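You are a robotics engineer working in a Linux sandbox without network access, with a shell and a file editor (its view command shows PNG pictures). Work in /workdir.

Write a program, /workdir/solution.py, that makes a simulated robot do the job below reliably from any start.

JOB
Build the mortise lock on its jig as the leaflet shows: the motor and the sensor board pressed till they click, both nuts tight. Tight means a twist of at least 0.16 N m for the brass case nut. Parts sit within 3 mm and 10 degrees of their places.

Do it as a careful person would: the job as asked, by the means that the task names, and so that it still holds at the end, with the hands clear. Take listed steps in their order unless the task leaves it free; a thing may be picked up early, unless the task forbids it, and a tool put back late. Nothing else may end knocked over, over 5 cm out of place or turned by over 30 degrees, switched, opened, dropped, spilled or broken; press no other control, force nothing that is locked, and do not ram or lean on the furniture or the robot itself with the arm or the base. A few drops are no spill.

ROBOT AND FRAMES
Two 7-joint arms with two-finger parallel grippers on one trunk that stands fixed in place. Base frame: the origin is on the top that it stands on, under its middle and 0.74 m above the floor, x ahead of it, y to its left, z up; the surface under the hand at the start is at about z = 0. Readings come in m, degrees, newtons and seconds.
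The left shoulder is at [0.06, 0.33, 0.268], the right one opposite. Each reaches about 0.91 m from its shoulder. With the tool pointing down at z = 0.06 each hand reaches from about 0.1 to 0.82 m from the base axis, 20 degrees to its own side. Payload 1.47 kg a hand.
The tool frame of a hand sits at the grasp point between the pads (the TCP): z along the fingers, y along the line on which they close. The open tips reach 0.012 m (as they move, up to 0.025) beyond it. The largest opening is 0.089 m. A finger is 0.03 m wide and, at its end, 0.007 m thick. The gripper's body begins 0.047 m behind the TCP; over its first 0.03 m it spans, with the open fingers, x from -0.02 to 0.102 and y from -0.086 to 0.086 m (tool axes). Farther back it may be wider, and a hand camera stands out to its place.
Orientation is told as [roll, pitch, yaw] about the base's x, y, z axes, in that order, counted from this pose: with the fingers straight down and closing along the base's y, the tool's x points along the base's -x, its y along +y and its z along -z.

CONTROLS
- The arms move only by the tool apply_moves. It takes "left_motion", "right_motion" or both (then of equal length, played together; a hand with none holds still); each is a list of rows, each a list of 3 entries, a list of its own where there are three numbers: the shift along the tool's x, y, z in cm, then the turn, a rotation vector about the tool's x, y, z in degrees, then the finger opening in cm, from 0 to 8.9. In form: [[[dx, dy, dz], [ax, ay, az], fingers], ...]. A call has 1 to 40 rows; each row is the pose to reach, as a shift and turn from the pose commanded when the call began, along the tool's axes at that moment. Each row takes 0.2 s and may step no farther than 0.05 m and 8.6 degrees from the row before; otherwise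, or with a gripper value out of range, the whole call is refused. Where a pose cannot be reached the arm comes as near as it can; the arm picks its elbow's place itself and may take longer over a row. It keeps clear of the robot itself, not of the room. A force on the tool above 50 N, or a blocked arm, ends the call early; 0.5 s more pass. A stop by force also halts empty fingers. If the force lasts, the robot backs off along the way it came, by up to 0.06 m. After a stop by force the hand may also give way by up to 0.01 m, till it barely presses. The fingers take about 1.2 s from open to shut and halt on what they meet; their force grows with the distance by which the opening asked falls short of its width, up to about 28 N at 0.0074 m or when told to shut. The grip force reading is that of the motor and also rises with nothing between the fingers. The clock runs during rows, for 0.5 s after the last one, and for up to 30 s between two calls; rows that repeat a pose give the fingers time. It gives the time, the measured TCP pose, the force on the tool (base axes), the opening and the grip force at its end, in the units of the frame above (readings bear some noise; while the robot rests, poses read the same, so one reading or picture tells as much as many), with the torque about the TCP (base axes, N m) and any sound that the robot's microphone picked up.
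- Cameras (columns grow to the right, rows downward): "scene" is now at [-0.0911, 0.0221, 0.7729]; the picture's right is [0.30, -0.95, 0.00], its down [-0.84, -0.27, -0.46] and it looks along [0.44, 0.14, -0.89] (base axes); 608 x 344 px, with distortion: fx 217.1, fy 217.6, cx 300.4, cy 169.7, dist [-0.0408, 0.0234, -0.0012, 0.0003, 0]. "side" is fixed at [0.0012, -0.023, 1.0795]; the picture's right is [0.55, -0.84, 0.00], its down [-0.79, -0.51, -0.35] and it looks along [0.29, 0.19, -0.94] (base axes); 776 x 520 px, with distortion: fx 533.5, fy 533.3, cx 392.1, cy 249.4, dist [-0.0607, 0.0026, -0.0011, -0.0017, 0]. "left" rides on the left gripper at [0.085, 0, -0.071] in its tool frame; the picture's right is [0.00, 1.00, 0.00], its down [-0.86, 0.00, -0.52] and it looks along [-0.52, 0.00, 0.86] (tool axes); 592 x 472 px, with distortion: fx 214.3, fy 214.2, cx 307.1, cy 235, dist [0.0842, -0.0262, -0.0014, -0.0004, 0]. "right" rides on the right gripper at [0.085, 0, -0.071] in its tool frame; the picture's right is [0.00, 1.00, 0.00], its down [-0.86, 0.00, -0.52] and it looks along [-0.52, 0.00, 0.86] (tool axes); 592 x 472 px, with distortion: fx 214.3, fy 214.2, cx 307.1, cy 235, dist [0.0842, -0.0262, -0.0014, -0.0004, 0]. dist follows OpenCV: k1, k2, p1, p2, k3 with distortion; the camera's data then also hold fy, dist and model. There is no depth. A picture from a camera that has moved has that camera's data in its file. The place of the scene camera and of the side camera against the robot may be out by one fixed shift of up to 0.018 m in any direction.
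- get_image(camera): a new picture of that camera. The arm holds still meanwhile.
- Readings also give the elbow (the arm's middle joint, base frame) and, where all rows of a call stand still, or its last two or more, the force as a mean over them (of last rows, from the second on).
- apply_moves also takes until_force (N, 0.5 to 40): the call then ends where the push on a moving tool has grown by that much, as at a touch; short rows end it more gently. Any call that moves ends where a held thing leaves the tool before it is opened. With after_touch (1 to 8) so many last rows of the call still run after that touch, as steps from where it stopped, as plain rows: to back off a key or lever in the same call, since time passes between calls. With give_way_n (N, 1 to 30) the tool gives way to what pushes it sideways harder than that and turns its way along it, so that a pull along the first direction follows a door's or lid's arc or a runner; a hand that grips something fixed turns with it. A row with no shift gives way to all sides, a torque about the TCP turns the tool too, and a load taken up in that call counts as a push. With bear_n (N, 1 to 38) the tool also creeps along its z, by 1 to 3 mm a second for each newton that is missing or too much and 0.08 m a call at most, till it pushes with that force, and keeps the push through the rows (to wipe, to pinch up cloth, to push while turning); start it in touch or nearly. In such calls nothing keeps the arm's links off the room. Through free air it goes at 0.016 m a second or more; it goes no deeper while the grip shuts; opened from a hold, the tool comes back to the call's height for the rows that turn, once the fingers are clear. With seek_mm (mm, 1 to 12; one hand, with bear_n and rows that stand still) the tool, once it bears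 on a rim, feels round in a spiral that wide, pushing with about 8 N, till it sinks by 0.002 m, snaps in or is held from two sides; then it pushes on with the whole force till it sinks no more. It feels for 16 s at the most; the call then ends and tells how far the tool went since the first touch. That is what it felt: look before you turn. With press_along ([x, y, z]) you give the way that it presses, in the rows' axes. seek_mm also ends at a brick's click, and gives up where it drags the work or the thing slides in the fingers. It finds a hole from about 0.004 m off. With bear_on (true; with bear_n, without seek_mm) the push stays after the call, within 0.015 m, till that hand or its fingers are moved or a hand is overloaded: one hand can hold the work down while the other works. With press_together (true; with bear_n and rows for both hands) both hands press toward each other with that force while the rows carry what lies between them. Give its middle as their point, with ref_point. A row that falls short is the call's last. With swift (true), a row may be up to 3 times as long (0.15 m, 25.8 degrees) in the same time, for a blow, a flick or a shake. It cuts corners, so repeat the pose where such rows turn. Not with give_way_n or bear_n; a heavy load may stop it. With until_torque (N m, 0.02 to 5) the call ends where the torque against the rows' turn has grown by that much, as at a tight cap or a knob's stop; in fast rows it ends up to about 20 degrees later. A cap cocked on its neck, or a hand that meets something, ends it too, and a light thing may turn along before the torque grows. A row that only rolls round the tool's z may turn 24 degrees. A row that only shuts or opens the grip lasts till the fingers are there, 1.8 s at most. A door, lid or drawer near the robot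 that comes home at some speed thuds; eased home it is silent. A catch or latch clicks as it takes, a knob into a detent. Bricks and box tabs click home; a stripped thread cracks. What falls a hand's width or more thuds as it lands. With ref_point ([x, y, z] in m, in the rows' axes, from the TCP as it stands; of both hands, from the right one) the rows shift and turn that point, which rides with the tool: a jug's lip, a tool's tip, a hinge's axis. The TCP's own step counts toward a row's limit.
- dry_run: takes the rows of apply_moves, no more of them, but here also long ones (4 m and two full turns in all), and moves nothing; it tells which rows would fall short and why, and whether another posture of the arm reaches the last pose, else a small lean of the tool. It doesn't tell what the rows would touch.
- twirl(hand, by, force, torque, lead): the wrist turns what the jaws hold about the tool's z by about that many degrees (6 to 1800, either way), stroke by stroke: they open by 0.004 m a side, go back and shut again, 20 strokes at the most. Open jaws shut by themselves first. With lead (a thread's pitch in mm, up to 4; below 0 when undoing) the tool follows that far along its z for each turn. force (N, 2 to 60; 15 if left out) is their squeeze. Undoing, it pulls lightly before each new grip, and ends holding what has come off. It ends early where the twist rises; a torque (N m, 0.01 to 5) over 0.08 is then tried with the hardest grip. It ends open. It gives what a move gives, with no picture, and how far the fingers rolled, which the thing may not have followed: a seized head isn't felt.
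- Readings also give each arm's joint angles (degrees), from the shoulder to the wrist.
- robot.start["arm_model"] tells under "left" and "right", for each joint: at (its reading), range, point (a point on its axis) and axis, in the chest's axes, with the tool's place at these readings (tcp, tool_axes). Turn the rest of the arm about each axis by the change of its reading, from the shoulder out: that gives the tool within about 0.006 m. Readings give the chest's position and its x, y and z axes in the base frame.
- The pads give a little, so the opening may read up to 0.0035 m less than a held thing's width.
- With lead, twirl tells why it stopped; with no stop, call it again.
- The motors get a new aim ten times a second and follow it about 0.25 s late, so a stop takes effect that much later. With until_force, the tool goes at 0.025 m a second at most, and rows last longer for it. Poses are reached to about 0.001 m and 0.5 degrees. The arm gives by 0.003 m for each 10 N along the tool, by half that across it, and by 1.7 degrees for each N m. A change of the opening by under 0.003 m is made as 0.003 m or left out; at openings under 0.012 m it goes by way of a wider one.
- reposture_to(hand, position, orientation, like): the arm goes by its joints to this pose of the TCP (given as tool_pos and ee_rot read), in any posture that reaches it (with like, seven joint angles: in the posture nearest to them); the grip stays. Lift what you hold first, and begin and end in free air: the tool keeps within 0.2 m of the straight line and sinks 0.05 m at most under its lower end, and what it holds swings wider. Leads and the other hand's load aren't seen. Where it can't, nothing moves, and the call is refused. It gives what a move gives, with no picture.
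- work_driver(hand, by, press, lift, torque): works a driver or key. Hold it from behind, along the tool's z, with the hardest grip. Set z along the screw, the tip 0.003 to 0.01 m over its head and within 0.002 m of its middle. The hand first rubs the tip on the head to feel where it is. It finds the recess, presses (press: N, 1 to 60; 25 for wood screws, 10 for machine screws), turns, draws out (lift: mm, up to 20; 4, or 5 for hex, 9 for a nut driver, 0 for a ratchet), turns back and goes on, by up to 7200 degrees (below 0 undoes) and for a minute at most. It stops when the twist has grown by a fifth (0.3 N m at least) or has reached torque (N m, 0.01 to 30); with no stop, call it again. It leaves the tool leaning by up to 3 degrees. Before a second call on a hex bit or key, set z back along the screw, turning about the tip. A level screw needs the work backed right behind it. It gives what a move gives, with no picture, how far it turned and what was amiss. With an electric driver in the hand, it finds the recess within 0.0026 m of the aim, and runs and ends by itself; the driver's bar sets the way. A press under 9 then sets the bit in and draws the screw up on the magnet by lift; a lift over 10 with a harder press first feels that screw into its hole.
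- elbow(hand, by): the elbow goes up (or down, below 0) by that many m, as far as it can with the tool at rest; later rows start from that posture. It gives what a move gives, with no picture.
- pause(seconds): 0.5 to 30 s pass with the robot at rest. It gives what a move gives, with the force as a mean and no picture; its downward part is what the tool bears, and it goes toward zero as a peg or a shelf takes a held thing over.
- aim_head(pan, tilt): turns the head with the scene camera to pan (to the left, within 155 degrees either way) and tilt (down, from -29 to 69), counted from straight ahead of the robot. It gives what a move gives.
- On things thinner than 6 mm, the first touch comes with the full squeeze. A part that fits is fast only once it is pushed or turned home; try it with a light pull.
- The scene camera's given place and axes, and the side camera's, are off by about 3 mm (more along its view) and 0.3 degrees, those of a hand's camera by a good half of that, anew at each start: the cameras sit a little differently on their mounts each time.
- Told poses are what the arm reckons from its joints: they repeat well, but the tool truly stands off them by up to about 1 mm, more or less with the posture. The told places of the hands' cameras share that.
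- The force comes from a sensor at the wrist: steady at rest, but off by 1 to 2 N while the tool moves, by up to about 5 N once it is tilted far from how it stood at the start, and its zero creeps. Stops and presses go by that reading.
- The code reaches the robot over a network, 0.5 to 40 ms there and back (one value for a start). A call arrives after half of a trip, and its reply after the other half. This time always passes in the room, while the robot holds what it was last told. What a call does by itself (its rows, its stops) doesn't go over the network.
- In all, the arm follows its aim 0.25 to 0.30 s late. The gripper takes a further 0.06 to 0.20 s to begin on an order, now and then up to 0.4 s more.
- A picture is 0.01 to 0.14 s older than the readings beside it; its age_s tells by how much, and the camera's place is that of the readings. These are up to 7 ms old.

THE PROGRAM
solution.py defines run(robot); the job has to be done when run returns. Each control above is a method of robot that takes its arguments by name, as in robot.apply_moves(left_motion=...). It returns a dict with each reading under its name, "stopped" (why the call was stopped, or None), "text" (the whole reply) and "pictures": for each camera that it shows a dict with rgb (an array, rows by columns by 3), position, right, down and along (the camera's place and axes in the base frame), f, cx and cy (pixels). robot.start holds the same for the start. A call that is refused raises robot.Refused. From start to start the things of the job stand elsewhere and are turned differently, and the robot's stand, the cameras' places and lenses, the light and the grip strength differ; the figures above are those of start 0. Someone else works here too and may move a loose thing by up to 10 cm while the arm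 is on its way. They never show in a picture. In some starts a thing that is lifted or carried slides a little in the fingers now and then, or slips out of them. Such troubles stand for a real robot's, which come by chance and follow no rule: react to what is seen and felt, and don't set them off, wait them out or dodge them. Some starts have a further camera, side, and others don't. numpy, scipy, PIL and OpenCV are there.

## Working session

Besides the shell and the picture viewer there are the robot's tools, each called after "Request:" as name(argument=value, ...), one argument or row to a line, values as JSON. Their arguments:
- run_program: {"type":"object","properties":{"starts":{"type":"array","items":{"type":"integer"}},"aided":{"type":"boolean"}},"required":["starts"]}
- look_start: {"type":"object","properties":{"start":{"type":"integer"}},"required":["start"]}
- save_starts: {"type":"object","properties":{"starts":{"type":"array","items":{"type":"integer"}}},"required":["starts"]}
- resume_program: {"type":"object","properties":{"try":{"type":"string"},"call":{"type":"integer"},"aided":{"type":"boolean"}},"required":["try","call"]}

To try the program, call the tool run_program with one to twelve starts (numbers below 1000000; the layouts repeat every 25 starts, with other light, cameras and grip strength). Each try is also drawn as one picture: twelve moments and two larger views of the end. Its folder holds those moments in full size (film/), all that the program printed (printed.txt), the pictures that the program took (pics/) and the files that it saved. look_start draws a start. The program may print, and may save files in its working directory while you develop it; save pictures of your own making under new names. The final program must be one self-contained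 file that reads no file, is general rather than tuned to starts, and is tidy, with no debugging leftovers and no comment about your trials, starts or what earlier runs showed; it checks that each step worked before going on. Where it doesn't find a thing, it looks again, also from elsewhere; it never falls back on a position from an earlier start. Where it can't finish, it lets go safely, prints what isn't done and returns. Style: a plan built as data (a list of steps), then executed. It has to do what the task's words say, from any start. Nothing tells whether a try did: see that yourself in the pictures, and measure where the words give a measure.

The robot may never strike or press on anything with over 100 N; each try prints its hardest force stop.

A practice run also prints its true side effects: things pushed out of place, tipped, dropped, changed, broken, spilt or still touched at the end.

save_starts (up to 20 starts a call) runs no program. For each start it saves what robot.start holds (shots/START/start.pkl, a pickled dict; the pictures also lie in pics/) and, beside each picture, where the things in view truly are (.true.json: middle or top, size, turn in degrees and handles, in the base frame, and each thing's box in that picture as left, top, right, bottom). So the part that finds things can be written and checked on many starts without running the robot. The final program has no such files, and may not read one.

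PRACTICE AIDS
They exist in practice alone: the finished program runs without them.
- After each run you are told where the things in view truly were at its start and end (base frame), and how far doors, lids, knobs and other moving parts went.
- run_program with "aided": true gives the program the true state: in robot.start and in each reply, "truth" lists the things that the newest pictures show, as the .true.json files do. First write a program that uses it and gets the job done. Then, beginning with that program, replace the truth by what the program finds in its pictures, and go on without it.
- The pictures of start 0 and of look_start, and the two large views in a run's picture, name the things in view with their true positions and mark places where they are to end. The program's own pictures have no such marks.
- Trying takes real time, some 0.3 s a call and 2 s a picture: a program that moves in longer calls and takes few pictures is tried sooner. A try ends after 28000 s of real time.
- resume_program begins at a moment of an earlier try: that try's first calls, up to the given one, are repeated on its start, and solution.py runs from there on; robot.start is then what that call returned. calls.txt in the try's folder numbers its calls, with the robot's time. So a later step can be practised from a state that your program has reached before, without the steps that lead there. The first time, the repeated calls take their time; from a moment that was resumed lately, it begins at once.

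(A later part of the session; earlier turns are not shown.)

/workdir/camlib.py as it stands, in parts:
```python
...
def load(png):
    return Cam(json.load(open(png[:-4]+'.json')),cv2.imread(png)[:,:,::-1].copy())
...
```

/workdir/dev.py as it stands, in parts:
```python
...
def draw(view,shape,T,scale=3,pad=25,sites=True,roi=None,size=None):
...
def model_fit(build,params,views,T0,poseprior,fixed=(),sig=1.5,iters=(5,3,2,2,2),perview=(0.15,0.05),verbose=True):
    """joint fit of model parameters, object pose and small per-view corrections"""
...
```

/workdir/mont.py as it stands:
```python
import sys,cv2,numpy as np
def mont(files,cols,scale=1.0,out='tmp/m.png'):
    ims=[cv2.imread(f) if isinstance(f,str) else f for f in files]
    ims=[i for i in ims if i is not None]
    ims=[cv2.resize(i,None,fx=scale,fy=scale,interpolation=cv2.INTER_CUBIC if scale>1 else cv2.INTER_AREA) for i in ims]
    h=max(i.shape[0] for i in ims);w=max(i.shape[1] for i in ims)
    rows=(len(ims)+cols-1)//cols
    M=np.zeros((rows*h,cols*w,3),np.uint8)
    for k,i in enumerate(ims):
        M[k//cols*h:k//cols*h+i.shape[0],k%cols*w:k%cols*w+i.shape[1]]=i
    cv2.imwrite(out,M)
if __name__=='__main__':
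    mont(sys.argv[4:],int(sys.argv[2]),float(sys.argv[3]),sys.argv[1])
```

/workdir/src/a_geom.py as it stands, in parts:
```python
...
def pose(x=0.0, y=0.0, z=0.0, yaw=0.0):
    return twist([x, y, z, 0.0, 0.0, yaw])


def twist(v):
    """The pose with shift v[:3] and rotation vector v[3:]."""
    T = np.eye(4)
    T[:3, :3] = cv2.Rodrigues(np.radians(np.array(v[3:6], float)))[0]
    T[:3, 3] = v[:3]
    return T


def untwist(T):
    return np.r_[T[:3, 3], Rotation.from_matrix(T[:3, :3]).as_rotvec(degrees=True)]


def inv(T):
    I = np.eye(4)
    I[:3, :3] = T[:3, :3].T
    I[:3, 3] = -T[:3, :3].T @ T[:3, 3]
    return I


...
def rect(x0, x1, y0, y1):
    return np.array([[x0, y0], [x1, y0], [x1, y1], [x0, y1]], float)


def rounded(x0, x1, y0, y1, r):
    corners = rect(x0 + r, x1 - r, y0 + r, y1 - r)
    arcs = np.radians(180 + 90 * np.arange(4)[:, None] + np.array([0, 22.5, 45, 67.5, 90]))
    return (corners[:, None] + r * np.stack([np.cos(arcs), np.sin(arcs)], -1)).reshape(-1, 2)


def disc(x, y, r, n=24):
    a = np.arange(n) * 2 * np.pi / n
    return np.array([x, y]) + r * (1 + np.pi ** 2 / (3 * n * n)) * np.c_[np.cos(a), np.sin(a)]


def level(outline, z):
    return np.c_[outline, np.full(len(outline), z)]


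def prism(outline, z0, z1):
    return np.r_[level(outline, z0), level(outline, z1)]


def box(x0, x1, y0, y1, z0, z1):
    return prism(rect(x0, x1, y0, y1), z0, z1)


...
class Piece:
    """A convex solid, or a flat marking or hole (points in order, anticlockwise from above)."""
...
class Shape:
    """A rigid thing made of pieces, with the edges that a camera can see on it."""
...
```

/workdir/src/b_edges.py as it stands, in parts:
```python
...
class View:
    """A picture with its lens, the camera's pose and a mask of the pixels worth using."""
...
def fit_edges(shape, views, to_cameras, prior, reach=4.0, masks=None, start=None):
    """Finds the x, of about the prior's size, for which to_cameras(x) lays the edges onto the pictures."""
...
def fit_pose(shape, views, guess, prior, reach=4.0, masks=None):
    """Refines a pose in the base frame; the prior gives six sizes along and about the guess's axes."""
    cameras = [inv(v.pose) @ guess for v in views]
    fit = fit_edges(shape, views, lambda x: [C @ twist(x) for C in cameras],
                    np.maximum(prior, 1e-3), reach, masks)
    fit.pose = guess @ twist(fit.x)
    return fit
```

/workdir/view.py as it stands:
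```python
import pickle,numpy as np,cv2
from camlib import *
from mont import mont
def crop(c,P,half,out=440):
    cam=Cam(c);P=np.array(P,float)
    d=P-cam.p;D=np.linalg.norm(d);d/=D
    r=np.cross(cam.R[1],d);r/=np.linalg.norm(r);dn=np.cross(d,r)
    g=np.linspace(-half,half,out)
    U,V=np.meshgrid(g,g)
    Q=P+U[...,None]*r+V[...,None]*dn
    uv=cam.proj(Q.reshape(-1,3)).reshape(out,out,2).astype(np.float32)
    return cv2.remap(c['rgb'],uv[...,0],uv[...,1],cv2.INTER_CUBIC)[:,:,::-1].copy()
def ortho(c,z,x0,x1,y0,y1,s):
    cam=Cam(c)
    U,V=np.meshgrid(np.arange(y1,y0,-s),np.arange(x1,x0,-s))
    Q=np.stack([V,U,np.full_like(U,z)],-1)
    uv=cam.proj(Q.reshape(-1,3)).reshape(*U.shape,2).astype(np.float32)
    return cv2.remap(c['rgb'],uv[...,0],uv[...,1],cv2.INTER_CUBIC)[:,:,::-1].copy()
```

View /workdir/tmp/m.png

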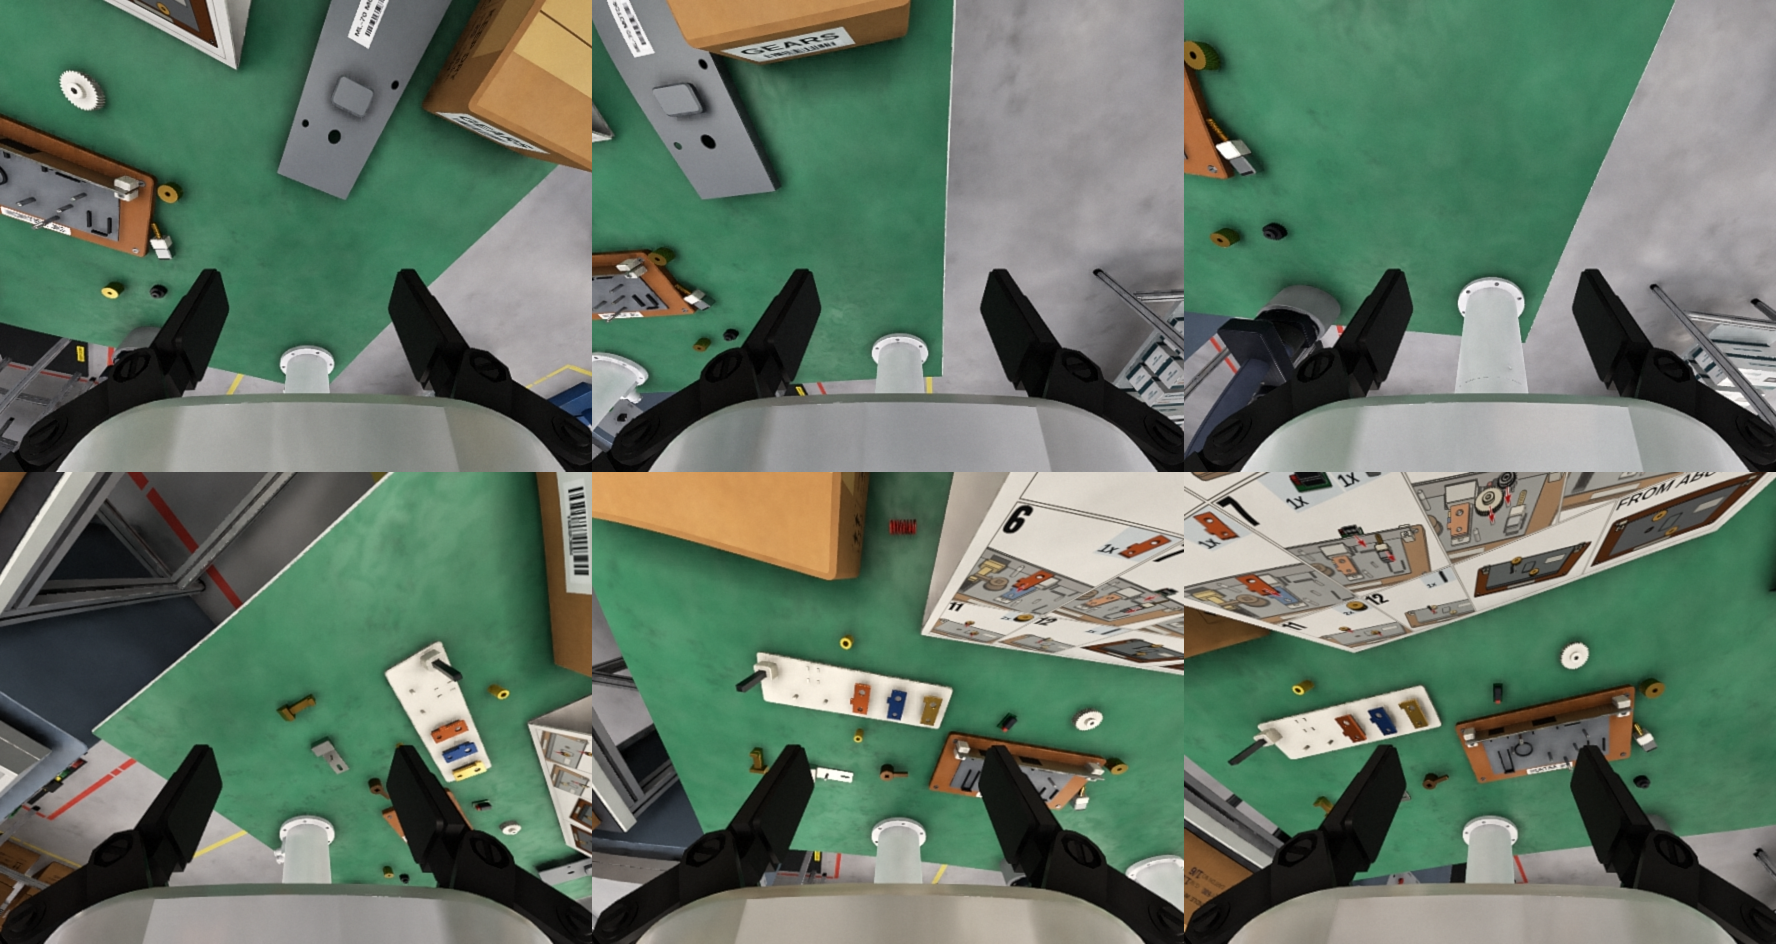

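```bash
cd /workdir && python - <<'E'
from view import *
L=pickle.load(open('runs/006_start9/log.pkl','rb'))
def grid(im,x1,y1,s):
    im=im.copy()
    for x in np.arange(0,1,0.1):
        v=int((x1-x)/s);cv2.line(im,(0,v),(im.shape[1],v),(255,0,255),1);cv2.putText(im,f'{x:.1f}',(0,v-2),0,0.4,(255,255,255))
    for y in np.arange(-0.5,1,0.1):
        u=int((y1-y)/s);cv2.line(im,(u,0),(u,im.shape[0]),(255,0,255),1);cv2.putText(im,f'{y:.1f}',(u+2,12),0,0.4,(255,255,255))
    return im
s=0.0016
ims=[grid(ortho(L[i],z,0.45,0.95,-0.48,0.9,s),0.95,0.9,s) for z in (0,0.1) for i in (0,3,2)]
ims=[ims[i] for i in (0,3,1,4,2,5)]
ims.append(grid(ortho(L[16],0.008,0.33,0.5,0.28,0.65,0.0005),0.5,0.65,0.0005))
ims.append(grid(ortho(L[1],0.0,0.45,0.95,-0.48,0.9,s),0.95,0.9,s))
mont(ims,2,1,'tmp/m.png')
E
```

```text
(no output)
```

View /workdir/tmp/m.png

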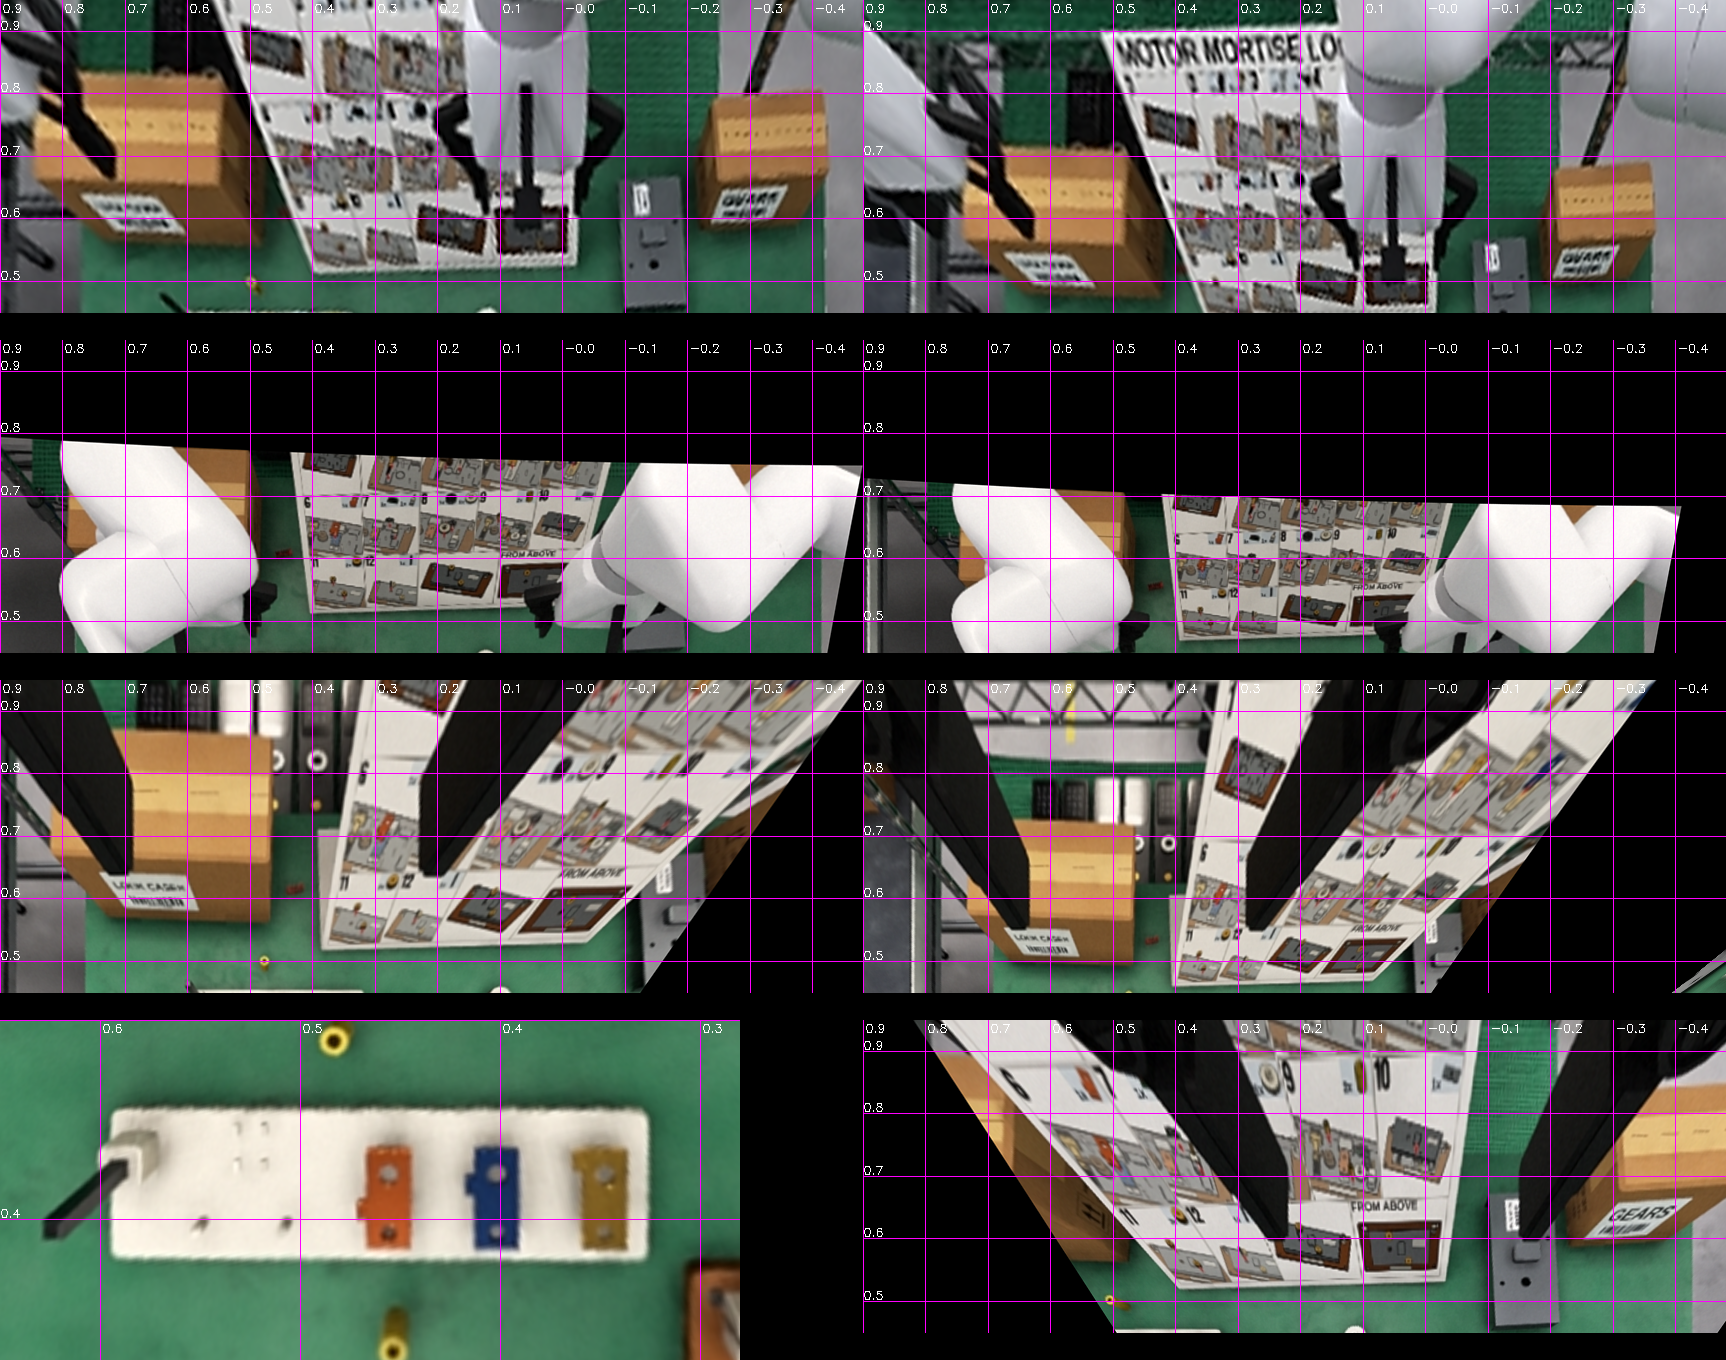

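```bash
cd /workdir && cat > src/c_models.py <<'E'


# ---------------------------------------------------------------- the things on the table

def block(x0, x1, y0, y1, z0, z1, colour='', **how):
    return Piece(box(x0, x1, y0, y1, z0, z1), colour, **how)


def drum(r, z0, z1, colour):
    return Piece(prism(disc(0, 0, r), z0, z1), colour)


def roller(r, y0, y1, z, colour):
    return Piece(np.array([[a, y, b] for y in (y0, y1) for a, b in disc(0, z, r, 16)]), colour, 'outline')


def pin(x, y, r, z0, z1):
    return Piece(np.r_[prism(disc(x, y, r, 12), z0, z1 - 1.2), level(disc(x, y, r - 1, 12), z1)], edges='outline')


def patch(outline, z, colour='', shade=0):
    return Piece(level(outline, z), colour, shade=shade, flat=True)


def hole(x, y, r, z, shade=-1):
    return patch(disc(x, y, r, 16), z, shade=shade)


def rail(x0, x1, y0, y1, height=4.9):
    """A low wall with a ridge along its longer side."""
    dx, dy = (1, 0) if x1 - x0 < y1 - y0 else (0, 1)
    ridge = level(rect(x0 + dx, x1 - dx, y0 + dy, y1 - dy), height)
    return Piece(np.r_[box(x0, x1, y0, y1, 0, height - 1.2), ridge], 'black', 'outline', -1)


def tumbler(colour, tab):
    return [block(-10.8, 10.8, -23.8, 23.8, 0, 3.8, colour), block(-15.1, -10.8, tab - 4.2, tab + 4.2, 0, 3.8, colour),
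            hole(0, -16, 3.7, 3.8, 0), hole(0, 12, 4.7, 3.8, 0)]


def gear(r, colour):
    return [drum(r, 0, 10.1, colour), drum(6.9, 10.1, 16, colour), hole(0, 0, 2.9, 16)]


# The jig's frame: origin on the middle of the case's floor, y toward the faceplate.
FLOOR = 15.0
FACEPLATE, FACEPLATE_TOP = 48.8, 23.0
POSTS, POST_TOP = ((-36, 35), (29, -38)), 31.0
RING, TUMBLER_PIN, SMALL_PIN, LARGE_PIN = (-36, -1), (4, -21), (62, 14), (46, -11)

JIG = Shape(
    [Piece(prism(rounded(-134.6, 134.6, -68.5, 70.7, 6), -FLOOR, -3.4), 'orange'),
     block(-99.8, 99.8, -48.7, FACEPLATE, -3.4, 0, 'grey', edges='top'),
     block(-119.4, 119.4, FACEPLATE, 51.5, -3.4, FACEPLATE_TOP, edges='top'),
     patch(rect(-40.2, 40.2, -66.3, -54.1), -3.2, 'white', 1),
     Piece(np.r_[prism(disc(*RING, 15.5), 0, 3.5), level(disc(*RING, 14.5), 4.7)], edges='outline', shade=-1),
     rail(-79.5, -60.5, -44.5, -41.6, 8.5), rail(34, 58, 29.5, 32.5), rail(70, 88, -42.4, -39.5),
     pin(-54, 6.8, 2.5, 0, 14.4), pin(*TUMBLER_PIN, 3, 0, 19.2)]
    + [pin(x, y, 2.5, 0, 18.3) for x, y in (SMALL_PIN, LARGE_PIN)]
    + [pin(x, y, 2.9, 0, POST_TOP) for x, y in POSTS]
    + [rail(x - 1.46, x + 1.46, y0, y1) for x, y0, y1 in (
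        (-84, 30, FACEPLATE), (-56, 30, FACEPLATE), (-78, -41.6, 4.9), (-62, -41.6, 4.9),
        (-15, 28, FACEPLATE), (23, 28, FACEPLATE), (29.1, 33.1, FACEPLATE), (62.9, 33.1, FACEPLATE),
        (67.1, -34.9, -9.1), (90.9, -34.9, -9.1))]
    + [block(x - 8, x + 8, y0, y1, -3.4, 14.4, 'white') for x in (-111.9, 111.9) for y0, y1 in ((36.9, 48.7), (53, 61.8))]
    + [Piece(np.array([[a, 48.7, 0.3], [b, 48.7, 0.3], [b, 48.7, 15.5], [a, 48.7, 15.5]]), shade=-1, flat=True)
       for a, b in ((-82.5, -57.5), (-13.5, 21.5))])

SHAPES = {name: Shape(pieces) for name, pieces in {
    'spring': [roller(5.4, -12.7, 12.7, 5.5, 'red')],
    'latch bolt': [Piece(np.r_[box(-12, 12, 10.9, 31.1, 0, 2), level(rect(-12, 12, 10.9, 19), 14)], 'brass'),
                   block(-5.9, 5.9, -31.1, 10.9, 0, 9.2, 'brass'), block(-5.9, 5.9, -31.1, -23.9, 9.2, 16.6, 'brass')],
    'dead bolt': [block(-16.9, 16.9, 22, 44, 0, 13.6, 'steel'), block(-12.9, 12.9, -44, 22, 0, 3.9, 'steel'),
                  pin(0, 2.9, 2.9, 3.9, 17.5),
                  patch(np.r_[disc(0, -25, 3.4, 16)[:9], disc(0, -35.6, 3.4, 16)[np.r_[8:16, 0]]], 3.9)],
    'follower': [drum(12.2, 0, 18.8, 'bronze'), block(-39, -11.8, -3.9, 3.9, 12, 16.9, 'bronze'),
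                 patch(rect(-4.25, 4.25, -4.25, 4.25), 18.8, shade=-1)],
    'brass tumbler': tumbler('brass', 18.7),
    'blue tumbler': tumbler('blue', 6.6),
    'copper tumbler': tumbler('orange', -5.6),
    'sensor board': [block(-15.2, 15.2, -7.2, 7.2, 0, 2.9, 'green', edges='top'),
                     block(-7.3, 12.9, -4.8, 4.8, 2.9, 14.3, 'black'), block(-12.3, -7.3, -2.8, 2.8, 6.5, 14, 'red')],
    'motor': [Piece(np.r_[prism(rounded(-10, 10, -31.5, -9, 3), 0, 14.4), level(rounded(-8.6, 8.6, -30.1, -10.4, 2), 15.8)], 'steel'),
              block(-10, 10, -9, 7.3, 0, 15.8, 'white'), roller(2.9, 7.3, 31.5, 9.5, 'brass')],
    'black gear': gear(11.9, 'black'),
    'white gear': gear(17, 'white'),
    'sleeve': [drum(6.45, 0, 20, 'yellow'), hole(0, 0, 3.5, 20)],
    'cover': [block(-100, 100, -49, 48.3, 0, 18.5, 'grey'),
              Piece(np.r_[prism(rounded(-8.7, 16.8, -20.7, 18.8, 5), 18.5, 26.8),
                          level(rounded(-7.2, 15.3, -19.2, 17.3, 3.5), 28.3)], 'grey'),
              patch(rect(43, 89.2, 1.9, 24.2), 18.5, 'white', 1), hole(*RING, 7.5, 18.5, 0)]
             + [hole(x, y, 3.8, 18.5, 0) for x, y in POSTS],
    'nut': [drum(11.8, 0, 18, 'brass'), hole(0, 0, 3.3, 18)],
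    'bar': [block(-4, 4, -4, 4, 0, 64, 'black')],
}.items()}
E
cat > dev.py.new <<'E'
E
rm dev.py.new; sed -i "s#for f in ('src/a_geom.py','src/b_edges.py'): exec(open('/workdir/'+f).read())#for f in sorted(glob.glob('/workdir/src/*.py')): exec(compile(open(f).read(),f,'exec'))#" dev.py
cat > surv.py <<'E'
from dev import *
mask=np.load('tmp/mask.npy')
NAME={'brass latch bolt':'latch bolt','red bolt spring':'spring','bronze follower':'follower','steel dead bolt':'dead bolt','brass tumbler plate':'brass tumbler','blue tumbler plate':'blue tumbler','copper tumbler plate':'copper tumbler','large white gear':'white gear','small black gear':'black gear','yellow spacer sleeve':'sleeve','mortise case cover':'cover','square handle bar':'bar','brass case nut':'nut','worm drive motor':'motor','bolt sensor board':'sensor board'}
def tpose(t):
    n=NAME[t['name']];c=np.array(t['centre'])*1000;sh=SHAPES[n];mid=(sh.points.min(0)+sh.points.max(0))/2
    return n,pose(c[0],c[1],t['foot_top_z'][0]*1000,t['yaw'])@pose(-mid[0],-mid[1])
def load_run(k,run='006'):
    L=pickle.load(open(f'runs/{run}_start{k}/log.pkl','rb'));V=[];tr={}
    for c in L:
        v=View(c);v.tag=c['tag'];v.side=c['side'];v.tool=c['T']
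        if c['side'] in('left','right'):v.free=mask
        V.append(v)
        for t in c['truth']:
            if t['name'] in NAME: tr[(t['name'],tuple(t['centre']))]=tpose(t)
    for side in ('right','left'):
        vs=[v for v in V if v.side==side and v.tag=='jig']
        fs=[fit_pose(JIG,vs,pose(304+dx,170+dy,15,-90),[5,5,2,0,0,1],10) for dx in (-8,0,8) for dy in (-16,-8,0,8,16)]
        J=max(fs,key=lambda f:f.match).pose;J[2,3]=15
        f=fit_edges(JIG,vs,lambda x:[twist(x[6:])@inv(v.told)@J@twist(x[:6]) for v in vs],[3,3,.01,.05,.05,1,2,2,2,.25,.25,.25],8)
        f=fit_edges(JIG,vs,lambda x:[twist(x[6:])@inv(v.told)@J@twist(x[:6]) for v in vs],[3,3,.01,.05,.05,1,2,2,2,.25,.25,.25],4,start=f.x)
        J=J@twist(f.x[:6]);print(k,side,untwist(J),f.x[6:],round(f.match,2))
        for v in V:
            if v.side==side:v.pose=v.told@inv(twist(f.x[6:]))
    return V,list(tr.values()),J
if __name__=='__main__':
    for k in (1,7,8,9):
        V,tr,J=load_run(k)
        pickle.dump(([v.pose for v in V],tr,J),open(f'tmp/surv{k}.pkl','wb'))
E
time python surv.py
```

```text
1 right [303.07 169.18  15.    -0.11   0.21 -90.02] [ 1.24 -0.26 -0.39 -0.06 -0.23 -0.19] 0.56
1 left [303.82 169.49  15.    -0.2    0.15 -90.  ] [-0.34 -1.97  0.41 -0.04 -0.07 -0.05] 0.66
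7 right [304.53 170.61  15.    -0.03   0.16 -89.81] [-1.47  0.74 -0.5  -0.05  0.15  0.11] 0.59
7 left [304.02 169.76  15.    -0.24   0.28 -90.02] [-1.13 -0.4   0.73 -0.28 -0.06  0.05] 0.64
8 right [303.73 168.95  15.    -0.08   0.14 -89.94] [-0.48 -0.55 -2.5  -0.22 -0.07 -0.11] 0.65
8 left [303.72 169.7   15.    -0.16   0.24 -89.99] [ 0.65 -1.29  3.07 -0.14  0.07  0.11] 0.64
9 right [305.36 169.21  15.    -0.13   0.11 -90.18] [-0.04 -1.12  1.42 -0.1   0.15 -0.06] 0.68
9 left [304.36 169.32  15.    -0.17   0.13 -90.09] [-1.73 -0.54 -0.38  0.04  0.01  0.05] 0.69
real	0m12.250s
user	0m12.023s
sys	0m0.344s
```

```bash
cd /workdir && cat > fit3.py <<'E'
from surv import *
class O:
    def __init__(s,p): s.__dict__.update(p)
V,tr,J=load_run(9)
H=[v for v in V if v.side in('left','right')]
def carton(p):
    o=O(p);return [block(-o.x,o.x,-o.y,o.y,0,o.h)]
def stand(p):
    o=O(p);return [Piece(np.array([[x,y,z] for x in (-o.x,o.x) for y,z in ((0,0),(o.y0,o.z0),(o.y1,o.z1),(o.y2,0))]))]
def tray(p):
    o=O(p);return [Piece(prism(rounded(-o.x,o.x,-o.y,o.y,5),0,o.h))]
ims=[]
for b,P,T,ix in ((carton,dict(x=130,y=78,h=110),pose(645,600,0,-93),(2,14,15,16)),(carton,dict(x=80,y=60,h=90),pose(650,-300,0,-86),(1,4,5,6)),
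    (stand,dict(x=213,y0=1,z0=8,y1=165,z1=262,y2=195),pose(520,180,0,-88),(1,2,16,5)),(tray,dict(x=134,y=37.5,h=8),pose(417,460,0,-90),(14,15,16,17))):
    P,T,D=model_fit(b,P,H,T,[8,8,0.01,0.01,0.01,2],sig=8,iters=(14,10,7,5,3,2),perview=(0.4,0.1))
    ims+=[draw(V[i],Shape(b(P)),T,size=420,pad=10) for i in ix]
mont(ims,4,1,'tmp/m.png')
mont([draw(V[i],JIG,J,size=900,pad=5) for i in (22,11)],2,1,'tmp/m2.png')
for n,T in tr:
    if 'tumb' in n or n=='bar': print(n,untwist(inv(pose(*untwist(Tt:=pose(417,460,0,-90))[:3],-90))@T))
E
python fit3.py
```

```text
9 right [305.36 169.21  15.    -0.13   0.11 -90.18] [-0.04 -1.12  1.42 -0.1   0.15 -0.06] 0.68
9 left [304.36 169.32  15.    -0.17   0.13 -90.09] [-1.73 -0.54 -0.38  0.04  0.01  0.05] 0.69
match 0.649 pose [643.35 597.29   0.     0.    -0.   -92.09]
x=129.23(±0.4), y=76.59(±0.3), h=103.68(±0.2)
match 0.631 pose [ 654.12 -301.94    0.      0.     -0.    -86.14]
x=78.02(±0.2), y=62.10(±0.4), h=82.81(±0.2)
match 0.773 pose [526.12 179.51   0.     0.    -0.   -88.4 ]
x=210.55(±0.1), y0=-2.32(±0.1), z0=4.01(±0.1), y1=144.39(±1.9), z1=258.39(±3.3), y2=195.57(±4.7)
match 0.82 pose [416.03 459.54   0.    -0.    -0.   -90.05]
x=135.45, y=37.70, h=4.69
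brass tumbler [110.15  -2.    16.     0.     0.     0.  ]
blue tumbler [58.15 -2.   16.    0.    0.    0.  ]
copper tumbler [ 6.15 -2.   16.    0.    0.    0.  ]
bar [-120.   16.    8.    0.    0.    0.]
```

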